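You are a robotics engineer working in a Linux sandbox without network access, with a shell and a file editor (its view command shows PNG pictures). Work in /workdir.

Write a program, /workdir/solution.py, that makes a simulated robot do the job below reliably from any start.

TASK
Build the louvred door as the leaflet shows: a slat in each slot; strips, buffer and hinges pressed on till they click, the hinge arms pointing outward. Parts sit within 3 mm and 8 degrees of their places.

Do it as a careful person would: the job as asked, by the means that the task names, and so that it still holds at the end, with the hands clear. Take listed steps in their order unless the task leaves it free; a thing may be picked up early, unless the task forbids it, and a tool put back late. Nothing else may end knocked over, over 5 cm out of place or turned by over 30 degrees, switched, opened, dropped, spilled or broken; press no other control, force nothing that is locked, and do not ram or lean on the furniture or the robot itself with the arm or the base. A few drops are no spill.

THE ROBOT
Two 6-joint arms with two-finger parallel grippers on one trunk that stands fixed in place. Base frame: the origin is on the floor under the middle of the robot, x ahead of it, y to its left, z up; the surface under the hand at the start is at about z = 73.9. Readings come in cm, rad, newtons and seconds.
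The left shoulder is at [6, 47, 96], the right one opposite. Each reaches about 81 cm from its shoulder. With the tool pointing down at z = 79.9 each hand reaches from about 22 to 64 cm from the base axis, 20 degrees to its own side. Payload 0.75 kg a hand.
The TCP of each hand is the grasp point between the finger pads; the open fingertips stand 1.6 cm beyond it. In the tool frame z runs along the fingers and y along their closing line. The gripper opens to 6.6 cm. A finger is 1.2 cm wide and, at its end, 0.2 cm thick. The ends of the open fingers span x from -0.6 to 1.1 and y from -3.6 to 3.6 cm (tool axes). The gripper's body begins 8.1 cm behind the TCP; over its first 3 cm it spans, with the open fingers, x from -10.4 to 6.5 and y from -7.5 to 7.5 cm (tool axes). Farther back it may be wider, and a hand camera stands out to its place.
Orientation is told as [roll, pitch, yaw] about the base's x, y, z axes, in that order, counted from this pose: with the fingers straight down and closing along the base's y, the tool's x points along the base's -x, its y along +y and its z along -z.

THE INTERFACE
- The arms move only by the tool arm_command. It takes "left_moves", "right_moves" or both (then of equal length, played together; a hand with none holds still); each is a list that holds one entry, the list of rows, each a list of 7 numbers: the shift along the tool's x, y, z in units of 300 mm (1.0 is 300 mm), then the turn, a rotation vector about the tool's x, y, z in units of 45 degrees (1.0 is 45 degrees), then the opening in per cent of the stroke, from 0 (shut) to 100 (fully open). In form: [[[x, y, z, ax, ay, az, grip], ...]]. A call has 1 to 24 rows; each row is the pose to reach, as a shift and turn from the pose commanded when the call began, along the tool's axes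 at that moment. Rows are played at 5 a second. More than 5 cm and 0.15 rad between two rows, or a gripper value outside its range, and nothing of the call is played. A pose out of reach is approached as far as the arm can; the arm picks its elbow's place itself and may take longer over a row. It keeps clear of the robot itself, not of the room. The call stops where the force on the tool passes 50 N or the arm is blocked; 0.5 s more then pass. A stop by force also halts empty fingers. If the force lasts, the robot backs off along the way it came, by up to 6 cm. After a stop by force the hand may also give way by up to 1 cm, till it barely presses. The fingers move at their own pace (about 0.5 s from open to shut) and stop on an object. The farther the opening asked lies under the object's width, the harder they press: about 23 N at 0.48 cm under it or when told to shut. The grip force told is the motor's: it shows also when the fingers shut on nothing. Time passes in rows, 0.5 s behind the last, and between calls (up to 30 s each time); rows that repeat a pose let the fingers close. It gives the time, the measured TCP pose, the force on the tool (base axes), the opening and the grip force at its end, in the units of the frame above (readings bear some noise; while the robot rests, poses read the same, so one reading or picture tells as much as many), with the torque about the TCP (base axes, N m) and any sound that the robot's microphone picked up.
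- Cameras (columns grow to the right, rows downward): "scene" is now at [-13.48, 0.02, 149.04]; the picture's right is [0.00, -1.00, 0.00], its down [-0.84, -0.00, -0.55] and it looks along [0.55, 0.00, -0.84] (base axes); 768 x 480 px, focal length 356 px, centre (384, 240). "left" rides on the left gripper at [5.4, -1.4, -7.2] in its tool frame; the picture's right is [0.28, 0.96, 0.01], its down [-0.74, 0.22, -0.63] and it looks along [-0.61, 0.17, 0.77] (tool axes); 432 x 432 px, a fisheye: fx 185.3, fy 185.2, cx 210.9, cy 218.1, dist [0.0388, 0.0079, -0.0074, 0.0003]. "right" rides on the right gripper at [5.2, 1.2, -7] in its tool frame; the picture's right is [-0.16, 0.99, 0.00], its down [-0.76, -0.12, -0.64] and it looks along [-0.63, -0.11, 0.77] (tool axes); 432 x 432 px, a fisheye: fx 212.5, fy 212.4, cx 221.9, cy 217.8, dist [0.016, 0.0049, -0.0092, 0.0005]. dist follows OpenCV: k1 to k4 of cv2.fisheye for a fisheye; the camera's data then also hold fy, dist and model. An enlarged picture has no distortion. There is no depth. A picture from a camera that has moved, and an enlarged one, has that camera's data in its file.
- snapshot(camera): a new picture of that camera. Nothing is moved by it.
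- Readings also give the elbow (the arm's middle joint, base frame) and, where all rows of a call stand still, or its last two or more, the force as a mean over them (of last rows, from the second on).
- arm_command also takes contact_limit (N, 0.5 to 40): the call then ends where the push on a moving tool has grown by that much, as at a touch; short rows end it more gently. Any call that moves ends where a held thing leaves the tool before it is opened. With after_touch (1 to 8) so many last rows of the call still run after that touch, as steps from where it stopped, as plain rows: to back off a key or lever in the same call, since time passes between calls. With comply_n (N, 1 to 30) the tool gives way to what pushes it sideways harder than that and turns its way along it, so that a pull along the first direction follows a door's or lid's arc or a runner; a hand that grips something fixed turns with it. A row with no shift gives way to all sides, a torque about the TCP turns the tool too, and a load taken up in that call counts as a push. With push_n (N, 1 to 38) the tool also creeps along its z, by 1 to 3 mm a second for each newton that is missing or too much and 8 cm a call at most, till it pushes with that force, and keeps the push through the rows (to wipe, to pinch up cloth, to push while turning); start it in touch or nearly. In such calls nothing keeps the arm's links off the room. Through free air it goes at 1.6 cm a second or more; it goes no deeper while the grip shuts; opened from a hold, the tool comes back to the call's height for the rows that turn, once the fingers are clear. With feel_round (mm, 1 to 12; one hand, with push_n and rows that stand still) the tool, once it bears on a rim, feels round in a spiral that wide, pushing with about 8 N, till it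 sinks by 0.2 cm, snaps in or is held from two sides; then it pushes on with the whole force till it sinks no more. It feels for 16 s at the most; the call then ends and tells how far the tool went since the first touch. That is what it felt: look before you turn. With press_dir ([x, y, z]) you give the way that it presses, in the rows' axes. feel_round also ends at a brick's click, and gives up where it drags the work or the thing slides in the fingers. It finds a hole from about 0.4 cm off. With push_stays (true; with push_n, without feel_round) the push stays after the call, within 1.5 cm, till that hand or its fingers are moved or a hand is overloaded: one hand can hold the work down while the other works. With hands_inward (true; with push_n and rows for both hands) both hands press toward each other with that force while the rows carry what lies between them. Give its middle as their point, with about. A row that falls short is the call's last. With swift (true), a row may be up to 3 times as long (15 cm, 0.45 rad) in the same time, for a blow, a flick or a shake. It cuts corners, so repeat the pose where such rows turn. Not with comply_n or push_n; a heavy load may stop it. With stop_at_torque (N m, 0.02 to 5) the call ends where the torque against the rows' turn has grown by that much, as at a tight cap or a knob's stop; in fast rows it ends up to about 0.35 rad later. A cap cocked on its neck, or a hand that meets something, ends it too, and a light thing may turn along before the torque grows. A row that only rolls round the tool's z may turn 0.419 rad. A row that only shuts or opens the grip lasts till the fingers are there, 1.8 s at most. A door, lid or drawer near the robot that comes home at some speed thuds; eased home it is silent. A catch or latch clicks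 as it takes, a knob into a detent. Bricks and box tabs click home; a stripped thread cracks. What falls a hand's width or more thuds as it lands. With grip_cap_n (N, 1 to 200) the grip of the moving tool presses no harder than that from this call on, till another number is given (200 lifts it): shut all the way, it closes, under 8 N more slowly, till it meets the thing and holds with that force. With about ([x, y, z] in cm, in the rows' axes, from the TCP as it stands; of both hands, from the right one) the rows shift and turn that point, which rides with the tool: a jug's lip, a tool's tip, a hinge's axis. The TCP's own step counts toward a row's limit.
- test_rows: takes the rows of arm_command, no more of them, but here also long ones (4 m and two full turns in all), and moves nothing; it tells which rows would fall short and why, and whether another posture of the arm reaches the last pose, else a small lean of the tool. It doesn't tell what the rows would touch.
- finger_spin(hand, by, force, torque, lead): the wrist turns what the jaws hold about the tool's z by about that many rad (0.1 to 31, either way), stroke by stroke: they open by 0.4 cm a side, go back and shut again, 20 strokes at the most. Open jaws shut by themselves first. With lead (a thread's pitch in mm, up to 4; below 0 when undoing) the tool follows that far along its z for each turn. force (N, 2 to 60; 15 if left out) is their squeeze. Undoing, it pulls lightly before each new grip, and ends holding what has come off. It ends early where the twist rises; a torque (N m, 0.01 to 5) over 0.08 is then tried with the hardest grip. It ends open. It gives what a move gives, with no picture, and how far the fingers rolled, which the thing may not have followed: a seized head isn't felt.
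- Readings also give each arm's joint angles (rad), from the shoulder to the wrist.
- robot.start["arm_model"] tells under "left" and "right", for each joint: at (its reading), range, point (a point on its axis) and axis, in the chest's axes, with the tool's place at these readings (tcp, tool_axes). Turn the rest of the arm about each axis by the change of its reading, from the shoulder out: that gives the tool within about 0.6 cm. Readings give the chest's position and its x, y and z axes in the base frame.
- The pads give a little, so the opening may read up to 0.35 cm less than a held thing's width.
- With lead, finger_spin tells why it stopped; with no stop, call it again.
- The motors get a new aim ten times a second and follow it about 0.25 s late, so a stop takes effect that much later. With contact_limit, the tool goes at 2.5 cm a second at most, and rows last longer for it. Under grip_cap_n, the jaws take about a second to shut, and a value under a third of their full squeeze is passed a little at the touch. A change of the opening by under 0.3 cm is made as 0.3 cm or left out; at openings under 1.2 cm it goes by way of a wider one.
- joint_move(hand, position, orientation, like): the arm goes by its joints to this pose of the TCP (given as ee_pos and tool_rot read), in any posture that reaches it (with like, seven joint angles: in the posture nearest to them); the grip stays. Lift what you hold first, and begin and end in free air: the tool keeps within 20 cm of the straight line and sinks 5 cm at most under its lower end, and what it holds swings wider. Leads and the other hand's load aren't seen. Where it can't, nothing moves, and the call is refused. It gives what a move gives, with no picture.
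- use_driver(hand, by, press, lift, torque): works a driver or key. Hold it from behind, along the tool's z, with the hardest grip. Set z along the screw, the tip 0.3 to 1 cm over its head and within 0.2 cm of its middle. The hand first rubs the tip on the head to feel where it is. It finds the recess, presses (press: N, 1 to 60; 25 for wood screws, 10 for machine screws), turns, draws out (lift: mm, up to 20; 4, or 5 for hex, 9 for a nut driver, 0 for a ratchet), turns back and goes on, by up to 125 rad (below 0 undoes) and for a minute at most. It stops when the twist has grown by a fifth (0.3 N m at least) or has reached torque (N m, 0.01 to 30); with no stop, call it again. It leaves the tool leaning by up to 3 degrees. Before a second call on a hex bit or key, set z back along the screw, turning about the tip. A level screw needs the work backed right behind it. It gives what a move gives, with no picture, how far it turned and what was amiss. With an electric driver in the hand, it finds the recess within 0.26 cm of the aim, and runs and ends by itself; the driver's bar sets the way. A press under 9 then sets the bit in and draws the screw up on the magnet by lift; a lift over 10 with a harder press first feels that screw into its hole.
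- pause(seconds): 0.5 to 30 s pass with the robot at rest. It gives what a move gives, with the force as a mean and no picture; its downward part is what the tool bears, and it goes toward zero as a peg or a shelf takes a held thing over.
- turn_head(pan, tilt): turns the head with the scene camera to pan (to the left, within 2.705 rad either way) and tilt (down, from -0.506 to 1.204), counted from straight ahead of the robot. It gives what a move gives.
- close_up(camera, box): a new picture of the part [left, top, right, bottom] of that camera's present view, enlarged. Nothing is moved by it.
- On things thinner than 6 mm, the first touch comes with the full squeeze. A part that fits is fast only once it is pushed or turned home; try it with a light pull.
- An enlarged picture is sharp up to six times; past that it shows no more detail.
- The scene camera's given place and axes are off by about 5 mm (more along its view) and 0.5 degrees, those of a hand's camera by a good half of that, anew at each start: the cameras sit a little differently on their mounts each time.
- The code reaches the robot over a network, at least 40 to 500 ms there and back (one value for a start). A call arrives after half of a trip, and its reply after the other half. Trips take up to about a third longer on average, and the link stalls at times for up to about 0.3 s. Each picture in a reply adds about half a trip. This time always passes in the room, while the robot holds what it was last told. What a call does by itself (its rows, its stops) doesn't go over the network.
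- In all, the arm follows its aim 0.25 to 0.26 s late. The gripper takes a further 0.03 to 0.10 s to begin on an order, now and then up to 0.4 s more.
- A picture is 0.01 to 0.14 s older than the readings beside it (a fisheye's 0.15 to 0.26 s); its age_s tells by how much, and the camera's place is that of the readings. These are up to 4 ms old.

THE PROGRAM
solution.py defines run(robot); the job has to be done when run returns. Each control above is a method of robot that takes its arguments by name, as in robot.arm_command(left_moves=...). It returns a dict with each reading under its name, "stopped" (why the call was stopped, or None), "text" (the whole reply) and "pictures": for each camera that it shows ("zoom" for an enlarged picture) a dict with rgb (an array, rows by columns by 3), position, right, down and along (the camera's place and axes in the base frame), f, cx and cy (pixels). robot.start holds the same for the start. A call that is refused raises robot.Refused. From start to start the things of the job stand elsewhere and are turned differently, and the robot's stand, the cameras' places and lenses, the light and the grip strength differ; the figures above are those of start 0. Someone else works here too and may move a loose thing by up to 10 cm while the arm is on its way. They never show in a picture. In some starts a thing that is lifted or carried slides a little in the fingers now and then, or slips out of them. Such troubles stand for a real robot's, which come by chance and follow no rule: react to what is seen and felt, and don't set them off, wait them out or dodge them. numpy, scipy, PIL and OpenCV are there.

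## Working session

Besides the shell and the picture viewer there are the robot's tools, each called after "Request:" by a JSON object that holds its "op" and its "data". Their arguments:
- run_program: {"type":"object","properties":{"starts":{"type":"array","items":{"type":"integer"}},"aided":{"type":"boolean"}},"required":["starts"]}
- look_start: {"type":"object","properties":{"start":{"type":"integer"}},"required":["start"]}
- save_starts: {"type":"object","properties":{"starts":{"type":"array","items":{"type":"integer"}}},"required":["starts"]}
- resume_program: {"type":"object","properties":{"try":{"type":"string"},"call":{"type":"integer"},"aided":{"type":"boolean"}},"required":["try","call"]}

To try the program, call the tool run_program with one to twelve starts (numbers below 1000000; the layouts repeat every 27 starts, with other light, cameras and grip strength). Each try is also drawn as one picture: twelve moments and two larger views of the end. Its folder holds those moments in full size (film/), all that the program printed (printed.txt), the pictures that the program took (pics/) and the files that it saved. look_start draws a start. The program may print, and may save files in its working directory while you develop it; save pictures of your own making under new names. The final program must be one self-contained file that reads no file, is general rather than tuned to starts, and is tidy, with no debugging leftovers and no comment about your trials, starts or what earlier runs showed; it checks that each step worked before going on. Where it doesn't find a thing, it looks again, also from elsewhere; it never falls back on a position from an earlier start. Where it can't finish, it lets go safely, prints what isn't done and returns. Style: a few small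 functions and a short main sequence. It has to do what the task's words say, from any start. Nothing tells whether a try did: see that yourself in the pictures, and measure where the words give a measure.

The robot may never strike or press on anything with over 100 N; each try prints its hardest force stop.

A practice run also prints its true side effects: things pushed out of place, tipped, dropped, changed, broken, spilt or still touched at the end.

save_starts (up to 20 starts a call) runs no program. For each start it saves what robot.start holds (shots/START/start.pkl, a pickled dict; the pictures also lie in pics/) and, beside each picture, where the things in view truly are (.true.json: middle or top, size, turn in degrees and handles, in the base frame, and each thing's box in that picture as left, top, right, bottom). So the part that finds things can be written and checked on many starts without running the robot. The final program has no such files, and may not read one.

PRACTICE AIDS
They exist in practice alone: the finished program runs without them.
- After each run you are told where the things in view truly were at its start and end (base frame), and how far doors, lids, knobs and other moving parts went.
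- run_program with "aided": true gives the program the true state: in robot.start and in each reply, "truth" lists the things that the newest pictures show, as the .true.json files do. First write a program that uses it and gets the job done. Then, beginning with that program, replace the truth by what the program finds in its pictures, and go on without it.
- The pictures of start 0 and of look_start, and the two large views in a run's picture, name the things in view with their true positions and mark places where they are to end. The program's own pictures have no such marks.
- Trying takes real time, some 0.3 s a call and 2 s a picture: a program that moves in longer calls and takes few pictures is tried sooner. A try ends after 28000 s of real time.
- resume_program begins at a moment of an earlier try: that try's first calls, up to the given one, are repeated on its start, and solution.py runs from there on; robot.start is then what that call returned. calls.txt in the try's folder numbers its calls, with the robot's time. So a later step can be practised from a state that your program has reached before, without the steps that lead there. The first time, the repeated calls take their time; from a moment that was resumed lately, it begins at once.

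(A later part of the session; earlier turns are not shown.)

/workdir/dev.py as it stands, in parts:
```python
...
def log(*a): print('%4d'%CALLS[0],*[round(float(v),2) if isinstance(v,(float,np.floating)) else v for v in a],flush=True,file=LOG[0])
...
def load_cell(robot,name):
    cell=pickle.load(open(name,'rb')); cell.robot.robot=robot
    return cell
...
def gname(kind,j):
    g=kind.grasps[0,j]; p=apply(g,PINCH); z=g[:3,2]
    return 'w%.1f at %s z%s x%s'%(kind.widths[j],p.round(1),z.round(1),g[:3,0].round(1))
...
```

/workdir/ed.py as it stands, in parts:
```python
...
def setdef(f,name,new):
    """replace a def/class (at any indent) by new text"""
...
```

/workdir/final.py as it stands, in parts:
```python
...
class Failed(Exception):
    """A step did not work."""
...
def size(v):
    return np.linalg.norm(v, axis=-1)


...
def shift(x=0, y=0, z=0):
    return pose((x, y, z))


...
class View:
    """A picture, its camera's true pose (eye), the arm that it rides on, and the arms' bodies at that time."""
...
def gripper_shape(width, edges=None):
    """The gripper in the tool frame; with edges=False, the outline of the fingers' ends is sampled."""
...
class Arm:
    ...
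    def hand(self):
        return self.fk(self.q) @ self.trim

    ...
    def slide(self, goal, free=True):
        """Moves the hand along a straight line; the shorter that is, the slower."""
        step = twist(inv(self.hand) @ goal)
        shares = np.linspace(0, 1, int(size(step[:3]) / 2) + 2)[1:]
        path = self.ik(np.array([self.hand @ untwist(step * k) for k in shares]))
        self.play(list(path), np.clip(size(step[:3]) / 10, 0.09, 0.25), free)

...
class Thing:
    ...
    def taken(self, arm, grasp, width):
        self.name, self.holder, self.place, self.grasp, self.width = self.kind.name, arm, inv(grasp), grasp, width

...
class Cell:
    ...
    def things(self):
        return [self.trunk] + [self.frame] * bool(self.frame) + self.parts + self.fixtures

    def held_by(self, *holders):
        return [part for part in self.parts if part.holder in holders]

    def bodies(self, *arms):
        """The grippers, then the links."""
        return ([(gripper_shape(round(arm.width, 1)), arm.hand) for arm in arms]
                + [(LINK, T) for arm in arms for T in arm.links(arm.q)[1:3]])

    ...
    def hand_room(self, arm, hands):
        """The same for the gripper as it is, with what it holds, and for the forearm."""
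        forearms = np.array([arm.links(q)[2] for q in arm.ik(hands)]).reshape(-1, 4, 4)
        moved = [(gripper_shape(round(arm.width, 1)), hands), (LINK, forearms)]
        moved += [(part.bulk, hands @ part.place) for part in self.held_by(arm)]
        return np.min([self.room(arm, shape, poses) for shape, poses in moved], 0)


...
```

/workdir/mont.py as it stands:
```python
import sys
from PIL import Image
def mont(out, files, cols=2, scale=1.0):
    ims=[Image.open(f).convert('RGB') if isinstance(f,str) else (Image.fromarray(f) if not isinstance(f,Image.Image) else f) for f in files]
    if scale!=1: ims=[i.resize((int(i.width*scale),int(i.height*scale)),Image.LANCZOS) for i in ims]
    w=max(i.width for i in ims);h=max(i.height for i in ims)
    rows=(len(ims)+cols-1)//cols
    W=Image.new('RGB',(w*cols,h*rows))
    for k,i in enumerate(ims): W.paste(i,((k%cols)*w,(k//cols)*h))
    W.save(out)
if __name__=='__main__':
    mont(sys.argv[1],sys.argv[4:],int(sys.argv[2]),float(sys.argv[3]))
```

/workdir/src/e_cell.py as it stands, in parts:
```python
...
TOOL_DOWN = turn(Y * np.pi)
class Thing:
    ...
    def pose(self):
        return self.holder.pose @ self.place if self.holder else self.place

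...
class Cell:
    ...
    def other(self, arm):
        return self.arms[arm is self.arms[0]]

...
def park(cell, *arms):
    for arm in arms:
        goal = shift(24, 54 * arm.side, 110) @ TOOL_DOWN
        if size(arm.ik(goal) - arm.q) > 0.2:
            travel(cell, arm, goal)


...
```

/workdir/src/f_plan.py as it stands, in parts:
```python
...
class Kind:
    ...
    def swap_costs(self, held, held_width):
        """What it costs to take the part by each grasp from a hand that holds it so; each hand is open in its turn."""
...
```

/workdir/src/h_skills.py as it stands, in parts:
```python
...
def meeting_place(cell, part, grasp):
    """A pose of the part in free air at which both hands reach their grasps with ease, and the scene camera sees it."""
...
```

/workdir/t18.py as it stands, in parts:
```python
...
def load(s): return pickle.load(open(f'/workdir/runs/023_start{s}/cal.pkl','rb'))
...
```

```bash
cd /workdir && cat dev.py build.py ed.py sol_dev.py sol_drop.py lg.sh st.py; cat src/a_geom.py
```

```text
import sys,pickle,time,glob,json,os
os.environ['OPENBLAS_NUM_THREADS']='1'
sys.path.insert(0,'/workdir')
for _f in sorted(glob.glob('/workdir/src/*.py')): exec(compile(open(_f).read(),_f,'exec'))
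from mont import mont
np.set_printoptions(precision=3,suppress=True,linewidth=170)
def draw(view,scene,k=2,crop=None,pad=25,cols=((255,0,0),(0,255,0),(255,0,255),(0,255,255),(255,255,0))):
    im=cv2.resize(view.rgb,None,fx=k,fy=k,interpolation=cv2.INTER_CUBIC); box=None
    for j,(sh,T) in enumerate(scene):
        if not len(sh.samples): continue
        P,al,_=view.edges(sh,T,scene)
        if not len(P): continue
        uv,n=view.place(T,P,al)
        for p in (uv+.5)*k-.5: cv2.circle(im,(int(p[0]*16),int(p[1]*16)),12,cols[j%5],-1,cv2.LINE_AA,4)
        if crop==j: box=(np.r_[uv.min(0)-pad,uv.max(0)+pad].clip(0)*k).astype(int)
    return im if box is None else im[box[1]:box[3],box[0]:box[2]]
def scaled(s): return np.diag([s,s,s,1.])
def rectify(view,T,xs,ys,res=40,grid=1.0):
    gx,gy=np.meshgrid(np.arange(xs[0],xs[1],1/res),np.arange(ys[1],ys[0],-1/res))
    im=view.read(view.rgb,view.project(apply(T,np.dstack([gx,gy,0*gx])))).copy()
    if grid:
        for x in np.arange(np.ceil(xs[0]),xs[1],grid):
            u=int(round((x-xs[0])*res)); cv2.putText(im,'%g'%x,(u-5,12),0,.38,(255,0,0),1)
            for y in np.arange(np.ceil(ys[0]),ys[1],grid):
                v=int(round((ys[1]-y)*res)); cv2.drawMarker(im,(u,v),(255,0,0),cv2.MARKER_CROSS,4)
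                if x==np.ceil(xs[0]): cv2.putText(im,'%g'%y,(0,v-2),0,.38,(255,0,0),1)
    return im
def data(s): return pickle.load(open(glob.glob(f'/workdir/runs/00[789]_start{s}/data.pkl')[0],'rb'))
def true_scale(D):
    t=[t for t in D['truth'] if t['name']=='door frame'][0]; return (t['size'][0]+t['size'][1])/57.6,t['foot_top_z'][0]
LIMIT=[2600]; LOG=[sys.stdout]; CALLS=[0]
def log(*a): print('%4d'%CALLS[0],*[round(float(v),2) if isinstance(v,(float,np.floating)) else v for v in a],flush=True,file=LOG[0])
_n=[0]
def show(fit,tag,k=2):
    ims=[draw(v,sc,k if v.dist is not None else 1.8) for v,sc in zip(fit.views,fit.scenes(fit.x))]
    _n[0]+=1; h=max(i.shape[0] for i in ims)
    cv2.imwrite(f'f{CALLS[0]:04d}_{tag}.jpg',np.hstack([np.pad(i,((0,h-i.shape[0]),(0,0),(0,0))) for i in ims])[...,::-1])
def truth_of(tr,name): return [t for t in tr if t['name']==name]
def _gs(v): return {k:x for k,x in v.__dict__.items() if k not in('tone','paints','segments','_distances')}
def _ss(v,d): v.__dict__.update(d,_distances=None,tone=cv2.GaussianBlur(np.log(d['rgb'].astype(np.float32)+40),(0,0),.8))
View.__getstate__,View.__setstate__=_gs,_ss
Controls.__getstate__=lambda c:dict(clicks=c.clicks)
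def save_cell(cell,name): pickle.dump(cell,open(name,'wb'))
def load_cell(robot,name):
    cell=pickle.load(open(name,'rb')); cell.robot.robot=robot
    return cell
KEEP={'bad','about'}
def keep(cell,tag,*a): cell.truth=getattr(getattr(cell.robot,'robot',None),'scene_truth',None); tag in KEEP and save_cell((cell,*a),f'k{CALLS[0]:04d}_{tag}.pkl')
def tally(fit):
    L=fit.labels
    return ' | '.join(' '.join('%d/%d'%(fit.hits[m].sum(),m.sum()) for i in range(len(fit.views)) for m in [(L[:,0]==i)&(L[:,1]==j)])+' w%d'%(100*fit.worst_match(j)) for j in np.unique(L[:,1]))
def aided_start(robot):
    cell=Cell(robot)
    for arm in cell.arms: park(cell,arm)
    robot.turn_head(pan=0,tilt=0.88)
    r=robot.snapshot(camera='scene'); cell.overview=View(r['pictures']['scene']); cell.truth=r['truth']
    t=truth_of(r['truth'],'door frame')[0]; k=cell.scale=(t['size'][0]+t['size'][1])/57.6
    log('true',t,k)
    cell.frame=Thing('frame',FRAME.scaled(k),shift(*t['centre'][:2],t['foot_top_z'][0]+3.4*k)@turn(Z*t['yaw']*DEG))
    cell.fixtures.append(Thing(Shape(1).box((66,80),(-30,30),(74,102)),pose()))
    calibrate(cell); cell.fixtures.pop()
    return cell
def truth_parts(cell,tr):
    k=cell.scale; K=cell.kinds; out=[]
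    sl=np.array([t['centre'] for t in truth_of(tr,'louvre slat')]); rack=truth_of(tr,'slat rack') or [dict(yaw=np.arctan2(*(sl[-1]-sl[0])[1::-1])/DEG)]
    for t in tr:
        C=pose(t['centre']);Yw=turn(Z*t['yaw']*DEG)
        if t['name']=='louvre slat': out.append(Thing(K['slat'].shape,C@turn(Z*rack[0]['yaw']*DEG),K['slat']))
        if t['name']=='cover strip': out.append(Thing(K['strip'].shape,C@Yw@turn(Z*np.pi/2)@shift(z=-.8*k),K['strip']))
        if t['name']=='door hinge': out.append(Thing(K['hinge'].shape,C@Yw@turn(-X*min(t['tilt'],38)*DEG)@shift(0,-1.73*k,-.88*k),K['hinge']))
        if t['name']=='door buffer': out.append(Thing(K['buffer'].shape,C@Yw@turn(X*np.pi/2)@shift(z=-.35*k),K['buffer']))
        if t['name'] in('hinge holder','slat rack'):
            a,b,c=np.array(t['size'])/2
            if t['tilt'] in range(45,135): a,c=c,a
            cell.fixtures.append(Thing(Shape().box((-a,a),(-b,b),(-c,c)),C@Yw))
    return out
class Dummy:
    def __init__(s,start): s.start=start
def offline_cell(s):
    cell=Cell(Dummy(pickle.load(open(f'/workdir/shots/{s}/start.pkl','rb'))))
    tr=json.load(open(glob.glob(f'/workdir/shots/{s}/pics/*scene.true.json')[0]))['things']
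    t=truth_of(tr,'door frame')[0]; k=cell.scale=(t['size'][0]+t['size'][1])/57.6; cell.table=t['foot_top_z'][0]
    cell.frame=Thing('frame',FRAME.scaled(k),shift(*t['centre'][:2],t['foot_top_z'][0]+3.4*k)@turn(Z*t['yaw']*DEG))
    for a in cell.arms: a.read=a.ik(shift(24,54*a.side,110)@TOOL_DOWN)
    cell.kinds=kinds_of_kit(k); cell.parts=truth_parts(cell,tr); cell.truth=tr
    return cell
def gname(kind,j):
    g=kind.grasps[0,j]; p=apply(g,PINCH); z=g[:3,2]
    return 'w%.1f at %s z%s x%s'%(kind.widths[j],p.round(1),z.round(1),g[:3,0].round(1))
TRACE=[]
def trace(arm):
    r=arm.reply; n=arm.name
    TRACE.append((n,arm.command.copy(),arm.read.copy(),r.get(n+'_mean force',r[n+'_contact_force']),r[n+'_moment'],r['clock']))
    extra=[l for l in r['text'].split('\n') if not l.startswith(('left_','right_','left joints','right joints','clock','chest','head','stops so far'))]
    if extra: log('   TEXT',extra,[k for k in r if not k.startswith(('left','right','st','text','c','head','truth','pic'))])
def force(arm): return np.array(arm.reply.get(arm.name+'_mean force',arm.reply[arm.name+'_contact_force']))
def true_in_frame(cell,name):
    tr=cell.robot.snapshot(camera='scene')['truth']; t=truth_of(tr,'door frame')[0]; k=cell.scale
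    F=shift(*t['centre'][:2],t['foot_top_z'][0]+3.4*k)@turn(Z*t['yaw']*DEG)
    log('TRUE frame',t['centre'],t['yaw'],[(p.round(1).tolist(),u['tilt']) for u in truth_of(tr,name) for p in [apply(inv(F),np.array(u['centre']))/k] if abs(p[0])<17 and abs(p[1])<13])
class Fake:
    """offline robot: zooms are put together from stored pictures"""
    def __init__(s,D,pics=None):
        s.D=D; s.start=D['start']; s.n=0
        s.pics=pics if pics is not None else D['tiles']+[p[1] if isinstance(p,tuple) else p for p in D['parts']]
    def snapshot(s,camera): return {'pictures':{'scene':s.D['scene']}}
    def close_up(s,camera,box):
        s.n+=1; p=dict(s.D['scene']); k=768/(box[2]-box[0])
        p.update(f=p['f']*k,cx=(p['cx']-box[0])*k,cy=(p['cy']-box[1])*k)
        u,v=np.meshgrid(np.arange(768)+.5,np.arange(480)+.5); x,y=(u-p['cx'])/p['f'],(v-p['cy'])/p['f']; out=None
        for q in [s.D['scene']]+sorted(s.pics,key=lambda q:q['f']):
            U,V=(x*q['f']+q['cx']-.5).astype(np.float32),(y*q['f']+q['cy']-.5).astype(np.float32); h,w=q['rgb'].shape[:2]
            a=(np.minimum(np.minimum(U,w-1-U),np.minimum(V,h-1-V))/12).clip(0,1)[...,None]
            if out is not None and not a.any(): continue
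            src=q['rgb'] if q['f']<1.3*p['f'] else cv2.GaussianBlur(q['rgb'],(0,0),.4*q['f']/p['f'])
            im=cv2.remap(src,U,V,cv2.INTER_CUBIC,borderMode=cv2.BORDER_REPLICATE).astype(np.float32)
            out=im if out is None else out*(1-a)+im*a
        p['rgb']=out.astype(np.uint8); return {'pictures':{'zoom':p}}
TN=dict(frame='door frame',racked='louvre slat',slat='louvre slat',strip='cover strip',hinge='door hinge',buffer='door buffer',holder='hinge holder')
def fake_cell(s):
    D=data(s); cell=Cell(Fake(D)); cell.truth=D['truth']
    for a in cell.arms: a.read=a.ik(shift(24,54*a.side,110)@TOOL_DOWN)
    o=cell.overview=View(D['scene']); k,z=cell.scale,cell.table=true_scale(D); t=truth_of(D['truth'],'door frame')[0]
    F=shift(*t['centre'][:2],z+3.4*k)@turn(Z*t['yaw']*DEG); cell.frame=Thing('frame',FRAME.scaled(k),F); v=cell.zoom(apply(F,FRAME.skin*1.2))
    fix=lambda x:o.told@untwist(x)@inv(o.told)
    f=Fit([v],lambda x:[[(cell.frame.shape,inv(fix(x)@v.told)@F)]],SCENE_CAMERA_ERROR).search().refine()
    cell.camera_fix=fix(f.x); o.eye=cell.camera_fix@o.told
    return cell

def show_things(cell,views,tag,things=None):
    views=views if isinstance(views,list) else [views]; ims=[]
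    for v in views:
        ims.append(draw(v,[(t.shape if things is None or t in things else t.bulk,inv(v.eye)@t.pose) for t in cell.things()],1 if v.size[0]>800 else 2 if v.dist is not None else 1.8))
    _n[0]+=1; h=max(i.shape[0] for i in ims)
    cv2.imwrite(f'f{CALLS[0]:04d}_{tag}.jpg',np.hstack([np.pad(i,((0,h-i.shape[0]),(0,0),(0,0))) for i in ims])[...,::-1])
def failed(cell,e):
    log('FAILED',e); str(e)!='dropped' and print(CALLS[0],'F',str(e)[4:44])
    if cell.robot.robot.truth: log('   truth',[(t['name'][-6:],t['centre'],t['yaw'],t['tilt']) for t in cell.robot.robot.truth if t['name'] in TN.values()])
class Counting:
    def __init__(s,robot): s.r=robot; s.start=robot.start; s.Refused=robot.Refused; s.truth=s.scene_truth=s.pending=None
    def __getattr__(s,n):
        def call(**k):
            if CALLS[0]==LIMIT[0]: LIMIT[0]=0; raise Lost('too many calls')
            CALLS[0]+=1; r=getattr(s.r,n)(**k)
            if r.get('truth') and r.get('pictures'): s.truth=r['truth']
            if r.get('truth') and k=={'camera':'scene'}: s.scene_truth=r['truth']; s.pending and log('   NOW',[(t['centre'],t['yaw'],t['tilt']) for t in r['truth'] if t['name']==TN[s.pending] and not (s.pending=='slat' and t['tilt'] in (54,55,56,89,90,91,124,125,126))]); s.pending=None
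            return r
        return call
def checkpoint(cell,name): save_cell(cell,f'cell{CALLS[0]}.pkl'); log('=====',name,len(cell.held_by(cell.frame)))
def dev_run(robot,resume=None,call=0,count=13):
    robot=Counting(robot); LOG[0]=open('log.txt','w'); t=time.time(); CALLS[0]=call
    if not resume: run(robot)
    else:
        cell=load_cell(robot,f'/workdir/runs/{resume}/cell{call}.pkl'); cell.mishaps=0
        try:
            for name,seat in seats(cell.scale)[len(cell.held_by(cell.frame)):][:count]: mount(cell,name,seat)
        except Lost as e: print('LOST',e); log('LOST',e)
        clear_hands(cell); report(cell)
    print('real %d cpu %d'%(time.time()-t,time.process_time()))
def crops(cell,views,part,N=200,pad=20):
    row=[]
    for v in views:
        uv=v.pixels(part.skin); c=(uv.min(0)+uv.max(0))/2; h=np.ptp(uv,axis=0).max()/2*1.25+pad; k=N/(2*h)
        M=np.array([[k,0,N/2-k*c[0]],[0,k,N/2-k*c[1]]]); im=cv2.warpAffine(v.rgb,M,(N,N),flags=cv2.INTER_CUBIC); im2=im.copy()
        sc=[(t.shape,inv(v.eye)@t.pose) for t in cell.things()+[part]]+[(s,inv(v.eye)@T) for s,T in v.bodies]
        P,al,_=v.edges(part.shape,inv(v.eye)@part.pose,sc)
        if len(P):
            for p in v.place(inv(v.eye)@part.pose,P,al)[0]@M[:,:2].T+M[:,2]: cv2.circle(im2,(int(p[0]*16),int(p[1]*16)),8,(255,0,0),-1,cv2.LINE_AA,4)
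        row+=[im,im2]
    return np.hstack(row+[np.zeros_like(im)]*(6-len(row)))
def vsave(rows): cv2.imwrite('/workdir/v.png',np.vstack(rows)[...,::-1])

def with_drops(robot,which=None):
    """opens the fingers once for some of the seats, on a random move"""
    rng=np.random.default_rng(int(abs(sum(robot.start['left_ee_pos'])*1e4))+SEED[0]); play=Arm.play; cells=[]; cp=checkpoint
    plan={i:int(rng.choice([0,0,1,1,2,3])) for i in (which or [rng.integers(0,4),rng.integers(4,8),rng.integers(8,10),rng.integers(10,12),12])}
    def check(cell,name): cells[:]=[cell]; cp(cell,name)
    def dropping(arm,path,pace=1.0,free=True):
        cell=cells and cells[0]; held=cell and cell.held_by(arm); i=cell and len(cell.held_by(cell.frame))
        if held and i in plan:
            plan[i]-=1
            if plan[i]<0:
                del plan[i]; u=rng.uniform(.3,1)*len(path); k=int(u); P=[arm.q]+list(path)
                play(arm,P[1:k+1]+[P[k]+(u-k)*(P[k+1]-P[k])],pace); log('DROP',held[0].name,held[0].pose[:3,3]); print(CALLS[0],'DROP',held[0].name,held[0].pose[:3,3].round())
                arm.grip(min(arm.width+1.5,STROKE)); arm.grip(0); cell.robot.robot.pending=held[0].name; raise Failed('dropped')
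        play(arm,path,pace,free)
    Arm.play=dropping; globals()['checkpoint']=check
SEED=[0]
"""src/*.py -> final.py without the development calls"""
import glob,re,sys
s='\n\n\n'.join(open(f).read().strip('\n') for f in sorted(glob.glob('/workdir/src/*.py')))+'\n'
s='\n'.join(l for l in s.split('\n') if not re.match(r'\s*(log|show|show_things|trace|keep|failed|checkpoint)\(',l))
s=s.replace(', tag="")',')').replace(', tag)',')')
s=re.sub(r', "(pick|lifted|meet|taken|hover|in|seated)"\)',')',s)
compile(s,'final','exec'); open('/workdir/final.py','w').write(s); print(s.count('\n'),'lines')
import symtable,builtins
top=symtable.symtable(s,'f','exec'); known={x.get_name() for x in top.get_symbols() if x.is_assigned() or x.is_imported()}; used=set()
def walk(t):
    for x in t.get_symbols():
        if x.is_global() and x.is_referenced(): used.add(x.get_name())
    for c in t.get_children(): walk(c)
walk(top); print('undefined',used-known-set(dir(builtins)),'unused',known-used)
def sub(f,*pairs):
    f='/workdir/'+f; s=open(f).read()
    for a,b in zip(pairs[::2],pairs[1::2]):
        assert s.count(a)==1,(s.count(a),a)
        s=s.replace(a,b)
    open(f,'w').write(s)
def setdef(f,name,new):
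    """replace a def/class (at any indent) by new text"""
    import re
    f='/workdir/'+f; L=open(f).read().split('\n')
    i=[k for k,l in enumerate(L) if re.match(r'\s*(def|class) '+name+r'[\(:]',l)]; assert len(i)==1,(name,i); i=i[0]
    ind=len(L[i])-len(L[i].lstrip()); j=i+1
    while j<len(L) and (not L[j].strip() or len(L[j])-len(L[j].lstrip())>ind): j+=1
    while not L[j-1].strip(): j-=1
    if not new:
        while j<len(L)-1 and not L[j].strip(): j+=1
    L[i:j]=new.strip('\n').split('\n') if new else []
    open(f,'w').write('\n'.join(L))
import sys; sys.path.insert(0,'/workdir')
import dev
def run(robot): dev.dev_run(robot)
import sys; sys.path.insert(0,'/workdir')
import dev
def run(robot):
    dev.with_drops(robot); dev.dev_run(robot)
# lg.sh RUN from to [width]
awk -v a=$2 -v b=$3 '$1>=a && $1<=b' runs/$1/log.txt | grep -v "  truth" | sed -E 's/ +/ /g; s/\b0\.([0-9])/.\1/g; s/\[ /[/g' | cut -c1-${4:-170}
import re,glob,sys,numpy as np,collections
np.set_printoptions(precision=2,suppress=True,linewidth=170)
pat=sys.argv[1]
L=collections.defaultdict(list); M=collections.defaultdict(list); E=collections.defaultdict(list)
for f in sorted(glob.glob(f'runs/{pat}_start*/log.txt')):
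    cur=None; tag=None
    for l in open(f):
        w=l.split()
        if '=====' in l: cur=w[2]
        elif len(w)>2 and w[1]=='look':
            tag=w[2]; m=max(eval(re.search(r'\[.*?\]',l).group())); like=float(re.search(r'like (\S+)',l).group(1)); ws=int(re.search(r' w(\d+)',l).group(1))
            L[cur,tag].append((m,ws/100,like))
        elif len(w)>2 and w[1]=='misfit':
            v=[float(x) for x in re.search(r'\[(.*?)\]',l).group(1).split()]
            M[cur,tag].append((float(w[2]),abs(v[0]),abs(v[1]),abs(v[2]),*np.abs(v[3:])))
for k,v in sorted(L.items()):
    v=np.array(v); print(k,len(v),'min',v.min(0),'q10',np.quantile(v,.1,0),'med',np.median(v,0))
for k,v in sorted(M.items()):
    v=np.array(v); print(k,len(v),'med',np.median(v,0),'q90',np.quantile(v,.9,0),'max',v.max(0))
"""Builds the louvred door: slats, cover strips, hinges, buffer, in the leaflet's order.

Lengths are in cm, poses are 4x4 matrices in the base frame. Things are found by fitting
edge models to the pictures, and every grasp and insertion is aimed by such a fit.
"""
import collections
import contextlib
import functools
import itertools

import cv2
import numpy as np
from scipy import ndimage
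from scipy.linalg import block_diag
from scipy.spatial import ConvexHull
from scipy.spatial.transform import Rotation

X, Y, Z = np.eye(3)
DEG = np.pi / 180
RANDOM = np.random.default_rng(0)


class Failed(Exception):
    """A step did not work."""


class Short(Failed):
    """The robot has kept an arm from a pose."""


class Lost(Exception):
    """There is no way to go on."""


# ---------------------------------------------------------------- poses

def unit(v):
    return v / (np.linalg.norm(v, axis=-1, keepdims=True) + 1e-12)


def size(v):
    return np.linalg.norm(v, axis=-1)


def pose(p=(0, 0, 0), R=np.eye(3)):
    T = np.eye(4)
    T[:3, :3], T[:3, 3] = R, p
    return T


def shift(x=0, y=0, z=0):
    return pose((x, y, z))


def turn(vector):
    return pose(R=cv2.Rodrigues(np.asarray(vector, float))[0])


def scaling(k):
    return np.diag([k, k, k, 1.0])


def inv(T):
    return np.linalg.inv(T)


def apply(T, points):
    return points @ T[..., :3, :3].mT + (T[:3, 3] if T.ndim == 2 else T[..., None, :3, 3])


def twist(T):
    """Shift and rotation vector of a pose."""
    return np.r_[T[:3, 3], Rotation.from_matrix(T[:3, :3]).as_rotvec()]


def untwist(v):
    return pose(v[:3]) @ turn(v[3:])


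def scatter(sigma, count):
    """Random steps, from small ones up to about sigma."""
    twists = RANDOM.normal(0, sigma, (count, 6)) * RANDOM.uniform(0.1, 1, (count, 1))
    steps = np.tile(np.eye(4), (count, 1, 1))
    steps[:, :3, :3], steps[:, :3, 3] = Rotation.from_rotvec(twists[:, 3:]).as_matrix(), twists[:, :3]
    return steps
```

```bash
cd /workdir && ls runs | tail -30; grep -n "FAILED\|DROP" runs/031_start31/log.txt | cut -c1-140; ls runs/031_start31 | grep -v jpg | tr '\n' ' '
```

```text
026_start4
026_start6
027_start10
027_start11
027_start12
027_start13
027_start14
027_start15
027_start16
027_start17
027_start18
027_start19
028_start28
028_start29
028_start33
028_start35
028_start36
028_start37
028_start39
028_start41
028_start44
028_start45
029_start28
030_start45
031_start27
031_start30
031_start31
031_start32
031_start34
031_start38
118: 246 DROP slat [31.854 33.677 79.033]
119: 248 FAILED dropped
224: 472 DROP slat [26.232 40.029 81.61 ]
225: 474 FAILED dropped
248: 525 FAILED the left arm has no free way
250: 526 FAILED the left arm has no free way
252: 527 FAILED the left arm has no free way
254: 528 FAILED the left arm has no free way
256: 529 FAILED the left arm has no free way
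258: 530 FAILED the left arm has no free way
260: 531 FAILED the left arm has no free way
calls.txt cell129.pkl cell182.pkl cell234.pkl cell332.pkl cell385.pkl cell459.pkl cell58.pkl film film.png k0491_about.pkl log.txt pics printed.txt solution.py 
```

```bash
cd /workdir && cat src/c_shapes.py; sed -n 1,140p src/b_vision.py
```

```text
# ---------------------------------------------------------------- the kit, at its nominal size

FRAME_HEIGHT = 3.4
SLOT_LEAN = 35 * DEG
SLOT_PITCH = 3.0
FINGER_END = np.array([(-0.17, 0, 1.63), (0.8, 0, 1.63)])
PINCH = np.array([0.32, 0, 1.25])


def frame_shape():
    """Origin in the middle of the top face; the slots lean toward +x, the hinges go on at +y."""
    s = Shape(0.5)
    s.box((-16.5, 16.5), (-12.3, 12.3), (-FRAME_HEIGHT, 0), creases=(False, False, True))
    s.solids = []
    slots = SLOT_PITCH * np.arange(8)
    for k in (-1, 1):
        s.box((-16.5, 16.5), sorted((7 * k, 12.3 * k)), (-FRAME_HEIGHT, 0))
        s.box(sorted((13.5 * k, 16.5 * k)), (-7, 7), (-FRAME_HEIGHT, 0))
        mouths = [(x + dx, k * y, 0) for x in slots for dx, y in ((-9.97, 7), (-9.97, 8), (-8.86, 8), (-8.86, 7))]
        s.outline([(-13.5, 0, 0), (-13.5, 7 * k, 0), *mouths, (13.5, 7 * k, 0), (13.5, 0, 0)])
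        s.outline([(-13.5, 7 * k, -FRAME_HEIGHT), (13.5, 7 * k, -FRAME_HEIGHT)], -k * Y)
        s.outline([(13.5 * k, -7, -FRAME_HEIGHT), (13.5 * k, 7, -FRAME_HEIGHT)], -k * X)
        s.outline(ring(10.5 * k, 10.3, 0, 1.35, closed=True))
        for y in (-7.8, 7.8):
            s.prism(ring(14.3 * k, y, 0, 0.29, 10), ring(14.3 * k, y, 0.8, 0.29, 10), creases=(None, False, None))
    s.dot(0, -10.3, 0, 0.55)
    return s


def slat_shape():
    """Origin in the middle; its length runs along y, its width along z."""
    s = Shape(0.35, 0.14)
    s.box((-0.3, 0.3), (-7.9, 7.9), (-1.6, 1.6), 0.2, creases=(False,) * 3)
    return s


def strip_shape():
    """Origin in the middle of the underside; its length runs along y."""
    s = Shape(0.5, 0.15)
    s.box((-0.8, 0.8), (-15.3, 15.3), (0, 0.5), creases=(False, False, True))
    s.box((-0.72, 0.72), (-12.8, 12.8), (0.35, 1.55), 0.15, creases=(None, False, True))
    for y in (-14.3, 14.3):
        s.dot(0, y, 0.5, 0.35)
    return s


def hinge_shape():
    """Origin under the plate, on the cup's axis; the arm points along +y."""
    s = Shape(0.25)
    s.prism(ring(0, 0, -1.12, 1.28), ring(0, 0, 0, 1.28), creases=(False, False, None))
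    s.box((-2.4, 2.4), (-1.18, 1.18), (0, 0.12), creases=(False, None, False))
    s.box((-0.56, 0.56), (-0.62, 0.36), (0.12, 1.57), creases=(None, False, None))
    s.box((-0.78, 0.78), (-0.75, 4.64), (1.57, 2.88), 0.1, creases=(True, True, True))
    for dot in ((0, 1.89, 2.88, 0.345), (0, 3.7, 2.88, 0.345), (-1.8, 0, 0.12, 0.3), (1.8, 0, 0.12, 0.3)):
        s.dot(*dot)
    return s


def buffer_shape():
    """Origin under the body, where the peg begins; the black tip points along +z."""
    s = Shape(0.15)
    s.prism(ring(0, 0, -0.95, 0.35, 14), ring(0, 0, 0, 0.35, 14), 0.15, (False, False, None))
    s.prism(ring(0, 0, 0.05, 0.75, 24), ring(0, 0, 1.15, 0.75, 24), 0.05, (True, False, True))
    s.prism(ring(0, 0, 1.2, 0.25, 14), ring(0, 0, 1.56, 0.25, 14), 0.25, (None, False, False))
    s.outline(ring(0, 0, 1.21, 0.5, 14, closed=True))
    s.dots = np.array([(0, 0, 1.7)])
    return s


@functools.cache
def gripper_shape(width, edges=None):
    """The gripper in the tool frame; with edges=False, the outline of the fingers' ends is sampled."""
    s = Shape()
    for k in (-1, 1):
        tip, waist, bulge, root = (rectangle(xs, k * (width / 2 + np.array(ys)), z) for xs, ys, z in (
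            ((-0.17, 0.8), (0.02, 0.195), 1.63), ((-1.63, 1.63), (0.42, 2.02), -2.5),
            ((-2.6, 3.0), (0.6, 3.0), -4.0), ((-2.8, 3.0), (0.8, 3.0), -7.6)))
        s.step = 0.15
        s.prism(waist, tip, creases=(None, edges, edges))
        s.step = 0.5
        s.solid(waist, bulge)
        s.solid(bulge, root)
    s.box((-4.2, 2.5), (-3.0, 3.0), (-22, -10.2))
    s.step = 0.3
    s.box((-2.6, 2.6), (-8.0, 8.0), (-12.5, -7.6)).box((4.0, 7.0), (-2.8, 2.8), (-11.4, -7.8))
    s.solid(rectangle((-11.0, -5.6), (-2.9, 2.9), -9.5), rectangle((-12.5, -3.6), (-2.9, 2.9), -14.5))
    s.skin = np.r_[s.skin, rectangle((4.0, 6.8), (-2.7, 2.7), -5.6)]
    return s


FRAME, SLAT, STRIP, HINGE, BUFFER = frame_shape(), slat_shape(), strip_shape(), hinge_shape(), buffer_shape()
HOLDER = Shape(0.5).box((-3.5, 3.5), (-13.5, 13.5), (-0.85, 0.85), creases=(True, False, True))
RACK_BAY = Shape(1).box((-1.7, 1.7), (-6, 6), (-2.4, -1.7)).box((-1.7, 1.7), (-6, -4.6), (-2.4, -0.4)).box((-1.7, 1.7), (4.6, 6), (-2.4, -0.4))
LINK = Shape(1).box((-2.5, 2.5), (-3, 3), (-2, 31))



# ---------------------------------------------------------------- edge models

NO_EDGES = (None, None, None)


class Shape:
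    """Sample points on the edges of a thing, and the convex solids that it fills.

    A sample holds its place, the edge's direction, the normals of the two faces that meet
    there, the radius that the edge is rounded by, and whether it shows inside the outline too.
    """

    def __init__(self, step=0.3, short_step=None):
        self.step, self.short_step, self.samples, self.solids, self.hulls = step, short_step, np.zeros((0, 14)), [], []
        self.skin, self.dots = np.zeros((0, 3)), np.zeros((0, 3))

    def line(self, a, b, n1, n2, radius=0.0, crease=True):
        a, b = np.asarray(a, float), np.asarray(b, float)
        count = max(1, round(size(b - a) / (self.short_step if self.short_step and size(b - a) < 4 else self.step)))
        places = a + np.outer((np.arange(count) + 0.5) / count, b - a)
        rest = np.tile(np.r_[unit(b - a), n1, n2, radius, crease], (count, 1))
        self.samples = np.r_[self.samples, np.c_[places, rest]]

    def outline(self, points, normal=Z):
        """Lines drawn on a face."""
            self.line(a, b, normal, normal)

    def dot(self, x, y, z, radius):
        """A black disc on a top face."""
        self.outline(ring(x, y, z, radius, 14, closed=True))
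        self.dots = np.r_[self.dots, [(x, y, z)]]

    def solid(self, foot, top, radius=0.0):
        """The convex solid between two rings; its skin is a sparse set of points along its edges."""
        self.solids.append(np.unique(ConvexHull(np.r_[foot, top]).equations.round(3), axis=0) - [0, 0, 0, radius])
        middle = (foot + top).mean(0) / 2
        foot, top = (r + radius * np.sign(r - middle) for r in (foot[::len(foot) // 8 + 1], top[::len(top) // 8 + 1]))
        edges = zip(np.r_[foot, foot, top], np.r_[np.roll(foot, 1, 0), top, np.roll(top, 1, 0)])
        self.hulls.append(np.concatenate([np.linspace(a, b, int(size(b - a) / (5 * self.step)) + 1, False) for a, b in edges]))
        self.skin = np.unique(np.r_[self.skin, self.hulls[-1]], axis=0)
        return self

    def prism(self, foot, top, radius=0.0, creases=NO_EDGES):
        """A solid with its edges; creases: for foot, sides and top (None: no edges)."""
        both = np.r_[foot, top]
        self.solid(foot, top, radius)
        up = unit(np.cross(top[1] - top[0], top[2] - top[1]))
        up = up * np.sign(up @ (top[0] - foot[0]))
        sides = unit(np.cross(np.roll(foot, -1, 0) - foot, top - foot))
        sides *= np.sign(np.sum(sides * (foot - both.mean(0)), 1))[:, None]
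        for i in range(len(foot)):
            edges = ((foot[i - 1], foot[i], -up), (foot[i], top[i], sides[i]), (top[i - 1], top[i], up))
            for (a, b, normal), crease in zip(edges, creases):
                if crease is not None:
                    self.line(a, b, normal, sides[i - 1], radius, crease)

    def box(self, xs, ys, zs, radius=0.0, creases=NO_EDGES):
        xs, ys, zs = ((lo + radius, hi - radius) for lo, hi in (xs, ys, zs))
        self.prism(rectangle(xs, ys, zs[0]), rectangle(xs, ys, zs[1]), radius, creases)
        return self

    def scaled(self, k, edges=True):
        s = Shape()
        s.samples = self.samples[:None if edges else 0] * np.r_[k, k, k, np.ones(9), k, 1]
        s.solids = [planes * [1, 1, 1, k] for planes in self.solids]
        s.skin, s.dots, s.hulls = self.skin * k, self.dots * k, [hull * k for hull in self.hulls]
        return s


def rectangle(xs, ys, z):
    return np.array([(xs[0], ys[0], z), (xs[1], ys[0], z), (xs[1], ys[1], z), (xs[0], ys[1], z)], float)


def ring(x, y, z, radius, count=20, closed=False):
    a = np.arange(count + closed) * 2 * np.pi / count
    return np.c_[np.cos(a), np.sin(a), 0 * a] * radius / np.cos(np.pi / count) + [x, y, z]


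def hidden(points, scene):
    """Which points (camera frame) lie behind one of the scene's (shape, pose in the camera frame)."""
    out = np.zeros(len(points), bool)
    end = 1 - 0.25 / np.linalg.norm(points, axis=1)
    for shape, T in scene:
        back = inv(T)
        rays = points @ back[:3, :3].T
        for planes in shape.solids:
            rate = rays @ planes[:, :3].T + 1e-9
            at = -(planes @ back[:, 3] + 0.03) / rate
            enter = np.where(rate < 0, at, 0).max(1)
            out |= (enter > 0) & (enter < np.minimum(np.where(rate > 0, at, 1).min(1), end))
    return out


def clearance(shape, points):
    """How far the nearest of the points (or of each set of them) lies outside a shape."""
    flat = np.c_[points.reshape(-1, 3), np.ones(points.size // 3)].T.astype(np.float32, order="C")
    least = np.min([(planes.astype(np.float32) @ flat).max(0) for planes in shape.solids], 0)
    return least.reshape(points.shape[:-1]).min(-1)


def gap(a, b, T):
    """The room between shapes a and b, where b lies at T (or at each of many T) in a's frame."""
    return np.minimum(clearance(a, apply(T, b.skin)), clearance(b, apply(inv(T), a.skin)))


# ---------------------------------------------------------------- pictures

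def hue(tone):
    return tone - tone.mean(-1, keepdims=True)


class View:
    """A picture, its camera's true pose (eye), the arm that it rides on, and the arms' bodies at that time."""

    def __init__(self, picture):
        self.rgb = picture["rgb"]
        self.told = pose(picture["position"], Rotation.from_matrix(
            np.c_[picture["right"], picture["down"], picture["along"]]).as_matrix())
        self.eye, self.arm, self.bodies = self.told, None, []
        self.f = np.array([picture["f"], picture.get("fy", picture["f"])])
        self.centre = np.array([picture["cx"], picture["cy"]]) - 0.5
        self.dist = picture.get("dist")
        self.size = np.array(self.rgb.shape[1::-1])
        self.tone = cv2.GaussianBlur(np.log(self.rgb.astype(np.float32) + 40), (0, 0), 0.8)
        self._distances = None

    def project(self, P):
        if self.dist is None:
            return P[..., :2] / P[..., 2:].clip(1e-3) * self.f + self.centre
        r = np.linalg.norm(P[..., :2], axis=-1, keepdims=True) + 1e-9
        a = np.arctan2(r, P[..., 2:]).clip(0, 1.4)
        return P[..., :2] / r * a * np.polyval(np.r_[self.dist[::-1], 1], a * a) * self.f + self.centre

    def rays(self, uv):
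        """Directions in the base frame."""
        xy = (uv - self.centre) / self.f
        r = size(xy)[..., None] + 1e-9
        angles = np.linspace(0, 1.4, 200)
```

```bash
cd /workdir && sh lg.sh 031_start31 474 526 220; sed -n 518,532p runs/031_start31/calls.txt | cut -c1-220; ls runs/031_start31/*05[0-9][0-9]*.jpg
```

```text
 474 FAILED dropped
 478 NOW [([26.4, 39.2, 77.2], 119.0, 180)]
 484 frame [.32, .32, .34, .83] .97
 484 find racked slat 2 ['*79', '76', '73', '50', '35'] [24.1 42.2 77.2]
 484 find [] 3 []
 484 find strip 4 ['*73', '*72', '39', '38', '38', '34', '32'] [45.4 -28.7 74.8] [43.7 -20.9 74.8]
 484 find hinge 4 ['*78', '*65', '39', '39', '38', '37', '37'] [63.7 -23.1 75.9] [42.1 -45.8 75.9]
 484 find buffer 3 ['*56', '44', '31', '24', '23', '22'] [68.2 -37.2 75.6]
 484 find holder 1 ['*76', '58', '54', '54'] [47.1 -36. 75.6]
 491 find slat 1 ['*50', '4'] [26.8 39.8 76.1]
 491 find slat 1 ['*77', '73', '73', '73'] [26.8 39.6 77.1]
 491 pick left w3.1 at [.2 2.4 0. ] z[1. -.3 -0. ] x[-.3 -1. -0. ] 11.81 0 [0. 0. 0.]
 496 look pick [.85] 108/130 81/91 w82 like .88 [-.06 -.04 .02 .03 -0. -0. ]
 500 err 0 [.047 -.004 -.055 -.004 .002 .003] 2.39
 501 closed 2.99 3.1
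 505 look lifted [.89] 109/126 87/94 w85 like .88 [-.06 0. .06 -.03 .01 -.01]
 505 bring inf 9.0 0
 505 swap w0.6 at [0. 2.4 .8] z[0. 0. -1.] x[-0. -1. -0.]
 514 look meet [.89] 113/130 89/99 35/36 w85 like .23 [.02 .01 .11 -.01 -.05 0. ]
 517 err 0 [-.079 -.034 -.028 -.001 -.003 .002] 2.16
 518 closed .47 .6
 525 look taken [.87] 108/125 53/57 30/35 w84 like .28 [.05 .01 -0. 0. 0. 0. ]
 525 FAILED the left arm has no free way
 526 FAILED the left arm has no free way
518 698.5 s arm_command
519 700.0 s arm_command
520 702.3 s arm_command
521 703.4 s pause
522 703.5 s snapshot
523 704.7 s pause
524 704.8 s snapshot
525 705.0 s close_up
526 708.3 s arm_command
527 711.2 s arm_command
528 714.2 s arm_command
529 717.2 s arm_command
530 720.0 s arm_command
531 723.1 s arm_command
runs/031_start31/f0505_lifted.jpg
runs/031_start31/f0514_meet.jpg
runs/031_start31/f0525_taken.jpg
```

```bash
cd /workdir && python -c "
import cv2
im=cv2.imread('runs/031_start31/f0525_taken.jpg'); cv2.imwrite('v.png',cv2.resize(im,None,fx=.4,fy=.4,interpolation=cv2.INTER_AREA))"; ls runs/031_start31/pics | tail -8; cat runs/031_start31/pics/$(ls runs/031_start31/pics | grep left.json | tail -1)
```

```text
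560_zoom.json
560_zoom.png
568_left.json
568_left.png
571_right.json
571_right.png
572_zoom.json
572_zoom.png
{"position": [25.23, -0.7, 93.6], "right": [0.2356, 0.8737, -0.4256], "down": [-0.7671, 0.436, 0.4706], "along": [0.5968, 0.2156, 0.7729], "f": 202.7, "cx": 207.8, "cy": 209.9, "fy": 202.6, "dist": [-0.0252, 0.0005, -0.0087, 0.0005], "model": "fisheye", "age_s": 0.261}
```

View /workdir/v.png

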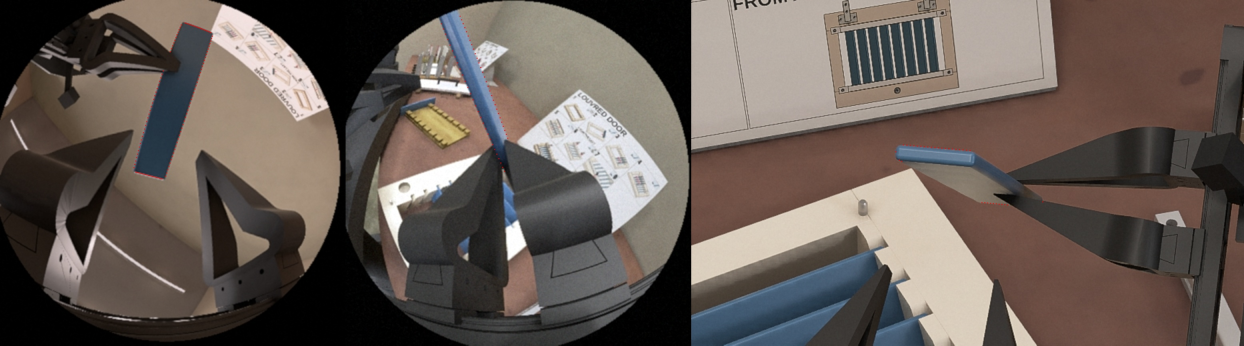

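```bash
cd /workdir && cat > t42.py <<'E'
from dev import *
def state():
    cell=load_cell(None,'runs/031_start31/cell459.pkl')
    for arm,n in zip(cell.arms,('568_left','571_right')):
        p=json.load(open(f'runs/031_start31/pics/{n}.json')); p['rgb']=np.zeros((432,432,3),np.uint8)
        H=View(p).told@inv(arm.mount); arm.trim=np.eye(4); arm.read=arm.ik(H)
    L,R=cell.arms; L.width=4.4; R.width=.5
    part=[p for p in cell.held_by(None) if p.kind.name=='slat'][0]; k=part.kind
    j=[j for j in range(len(k.widths)) if gname(k,j).startswith('w0.6 at [0.  2.4 0.8] z[ 0.  0. -1.]')][0]
    part.taken(R,k.grasps[0,j],.6)
    return cell
if __name__=='__main__':
    cell=state(); L,R=cell.arms
    print(L.q,L.hand,R.q,R.hand,sep='\n')
    end=L.ik(shift(24,54,110)@TOOL_DOWN); print(end)
    qs=np.linspace(L.q,end,20); hands=np.array([L.fk(q) for q in qs]); t=time.time()
    print(cell.hand_room(L,hands),time.time()-t)
    for th in cell.things():
        g=gap(th.bulk,gripper_shape(4.4),inv(th.pose)@hands)
        if g.min()<4: print(th.name,g.round(1))
    for sh,T in cell.bodies(R): print(gap(sh,gripper_shape(4.4),inv(T)@hands).round(1))
E
python t42.py
```

```text
[-1.473  0.682  1.702  2.081  1.63  -2.563]
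[[  0.332   0.289   0.898  28.261]
 [ -0.213   0.95   -0.227  -1.47 ]
 [ -0.919  -0.116   0.377 101.243]
 [  0.      0.      0.      1.   ]]
[ 0.708  0.231  2.169  2.328  0.866 -0.178]
[[-0.591  0.761  0.266 36.343]
 [ 0.264 -0.129  0.956 -6.492]
 [ 0.762  0.635 -0.125 99.195]
 [ 0.     0.     0.     1.   ]]
[ 0.371 -0.538  1.936 -0.     1.743  0.371]
[ 3.394  0.845  1.099  2.065  4.804  6.979 13.628 26.227 27.328 28.322 29.104 29.398 29.418 29.574 12.029 12.654 11.415 10.065 32.51  33.545] 0.03174257278442383
slat [ 3.4  0.8  1.1  2.1  4.8  7.   9.2 13.1 16.1 18.1 19.2 21.8 24.6 24.6 22.7 26.  32.7 38.2 40.  39.7]
[ 3.6  4.3  3.7  5.9  9.3 12.  14.4 17.2 19.  22.  25.5 26.9 30.3 27.1 26.5 31.1 38.9 42.  42.6 42.8]
[25.8 23.2 18.4 27.  26.5 37.5 43.2 46.2 48.6 50.4 52.1 49.2 45.5 44.5 38.5 38.2 39.9 50.5 55.2 55.1]
[13.3 14.3 15.1 15.6 17.6 20.1 22.9 25.9 28.5 30.5 34.1 36.4 39.  39.  31.9 34.8 39.2 48.6 51.1 52. ]
```

```bash
cd /workdir && cp -r src bak/src_031 && cat > e9.py <<'E'
from ed import *
setdef('src/e_cell.py','travel','''
def travel(cell, arm, goal):
    """Takes the hand to a pose on a way through free air, by detours where it needs them."""
    def raised(q, by, chance=0.0):
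        q = q + np.array([0, -1, 0.3, 0, 0.5, 0]) * by + RANDOM.normal(0, chance, 6)
        return np.clip(q, *(JOINT_RANGE + arm.offset + [[0.03], [-0.03]]))

    def lack(path):
        legs = [np.linspace(a, b, int(np.abs(b - a).max() / 0.07) + 2) for a, b in zip([start] + path, path)]
        hands = np.array([arm.fk(q) for q in np.concatenate(legs)])
        room = cell.hand_room(arm, hands)
        wanted = [room[i] - 0.3 + 0.2 * size(hands[:, :3, 3] - hands[i, :3, 3]) for i in (0, -1)]
        return max(0, np.max(np.min(wanted, 0).clip(None, 4) - room))

    start, end = arm.q, arm.ik(goal)
    ways = [[end]] + [[raised(start, a), raised(end, b), end] for a, b in ((0, 0.15), (0.15, 0), (0.15, 0.15), (0.3, 0.3))]
    for attempt in range(250):
        out, home = (raised(q, RANDOM.uniform(0, 0.2), 0.15 * (RANDOM.uniform(10, 50) < min(attempt, 30))) for q in (start, end))
        ways.append([out, raised((start + end) / 2, 0.3, 0.3), home, end])
    tried = []
    for path in ways:
        tried.append(lack(path))
        if min(tried) <= max(0, len(tried) - 25) / 150:
            log("   way", len(tried), min(tried)) if len(tried) > 25 else None
            return arm.play(ways[np.argmin(tried)])
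    raise Failed(f"the {arm.name} arm has no free way")
''')
E
python e9.py && cat > t43.py <<'E'
from dev import *
import dev,t42
def play(arm,path,*a,**k): arm.read=path[-1]-arm.offset; arm.n=len(path)
Arm.play=play
for i in range(5):
    cell=t42.state(); t=time.time(); park(cell,cell.arms[0]); print(cell.arms[0].n,time.time()-t)
# Monte-Carlo of hand-overs
rng=np.random.default_rng(int(sys.argv[1])); dev.RANDOM=rng; bad=collections.Counter(); n=0; t=time.time()
while time.time()-t<200:
    cell=load_cell(None,'runs/031_start31/cell459.pkl'); cell.mishaps=rng.integers(0,2)
    for a in cell.arms: a.read=a.ik(shift(24,54*a.side,110)@TOOL_DOWN)-a.offset
    part=rng.choice(cell.held_by(None)); k=part.kind; giver=cell.arms[rng.integers(2)]; taker=cell.other(giver)
    j=rng.integers(len(k.widths)); part.taken(giver,k.grasps[0,j],k.widths[j]); giver.width=part.width
    sw=k.swap_costs(part.grasp,part.width)+rng.exponential(1,len(k.widths))
    if not np.isfinite(sw).any(): continue
    s,i=np.unravel_index(np.argmin(sw),sw.shape); grasp,width=k.grasps[s,i],k.widths[i]; n+=1
    try:
        st='place'; P=meeting_place(cell,part,grasp)
        st='giver'; travel(cell,giver,P@inv(part.place)); taker.width=min(width+SPARE,STROKE)
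        st='taker'; travel(cell,taker,part.pose@grasp@shift(z=-5))
        taker.slide(part.pose@grasp); part.taken(taker,grasp,width); taker.width=width; giver.width=min(giver.width+SPARE,STROKE); giver.slide(giver.hand@shift(z=-5))
        st='park'; park(cell,giver); st='park2'; park(cell,taker)
    except Failed as e: bad[st,k.name]+=1
print(n,bad)
E
nproc; for i in 1 2 3 4; do python t43.py $i > o_$i.txt 2>&1 & done; wait; tail -n 14 o_?.txt
```

```text
2
==> o_1.txt <==
   0    way 27 0
   0    way 28 0
   0    way 40 0.1
   0    way 39 0
   0    way 36 0
   0    way 30 0
   0    way 30 0
   0    way 43 0
   0    way 30 0.03
   0    way 36 0.07
   0    way 57 0
   0    way 66 0
   0    way 30 0.03
136 Counter()

==> o_2.txt <==
   0    way 37 0
   0    way 46 0
   0    way 31 0.03
   0    way 36 0
   0    way 26 0
   0    way 34 0
   0    way 60 0
   0    way 32 0
   0    way 43 0
   0    way 52 0
   0    way 80 0.36
   0    way 34 0
   0    way 38 0
131 Counter()

==> o_3.txt <==
   0    way 29 0
   0    way 98 0.02
   0    way 26 0.0
   0    way 27 0
   0    way 31 0
   0    way 37 0
   0    way 28 0
   0    way 46 0.1
   0    way 26 0
   0    way 42 0.11
   0    way 27 0
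   0    way 38 0
   0    way 86 0
117 Counter()

==> o_4.txt <==
   0    way 35 0
   0    way 29 0
   0    way 60 0.23
   0    way 27 0
   0    way 26 0
   0    way 44 0
   0    way 34 0
   0    way 64 0
   0    way 31 0
   0    way 40 0
   0    way 32 0
   0    way 66 0
   0    way 38 0
123 Counter()
```

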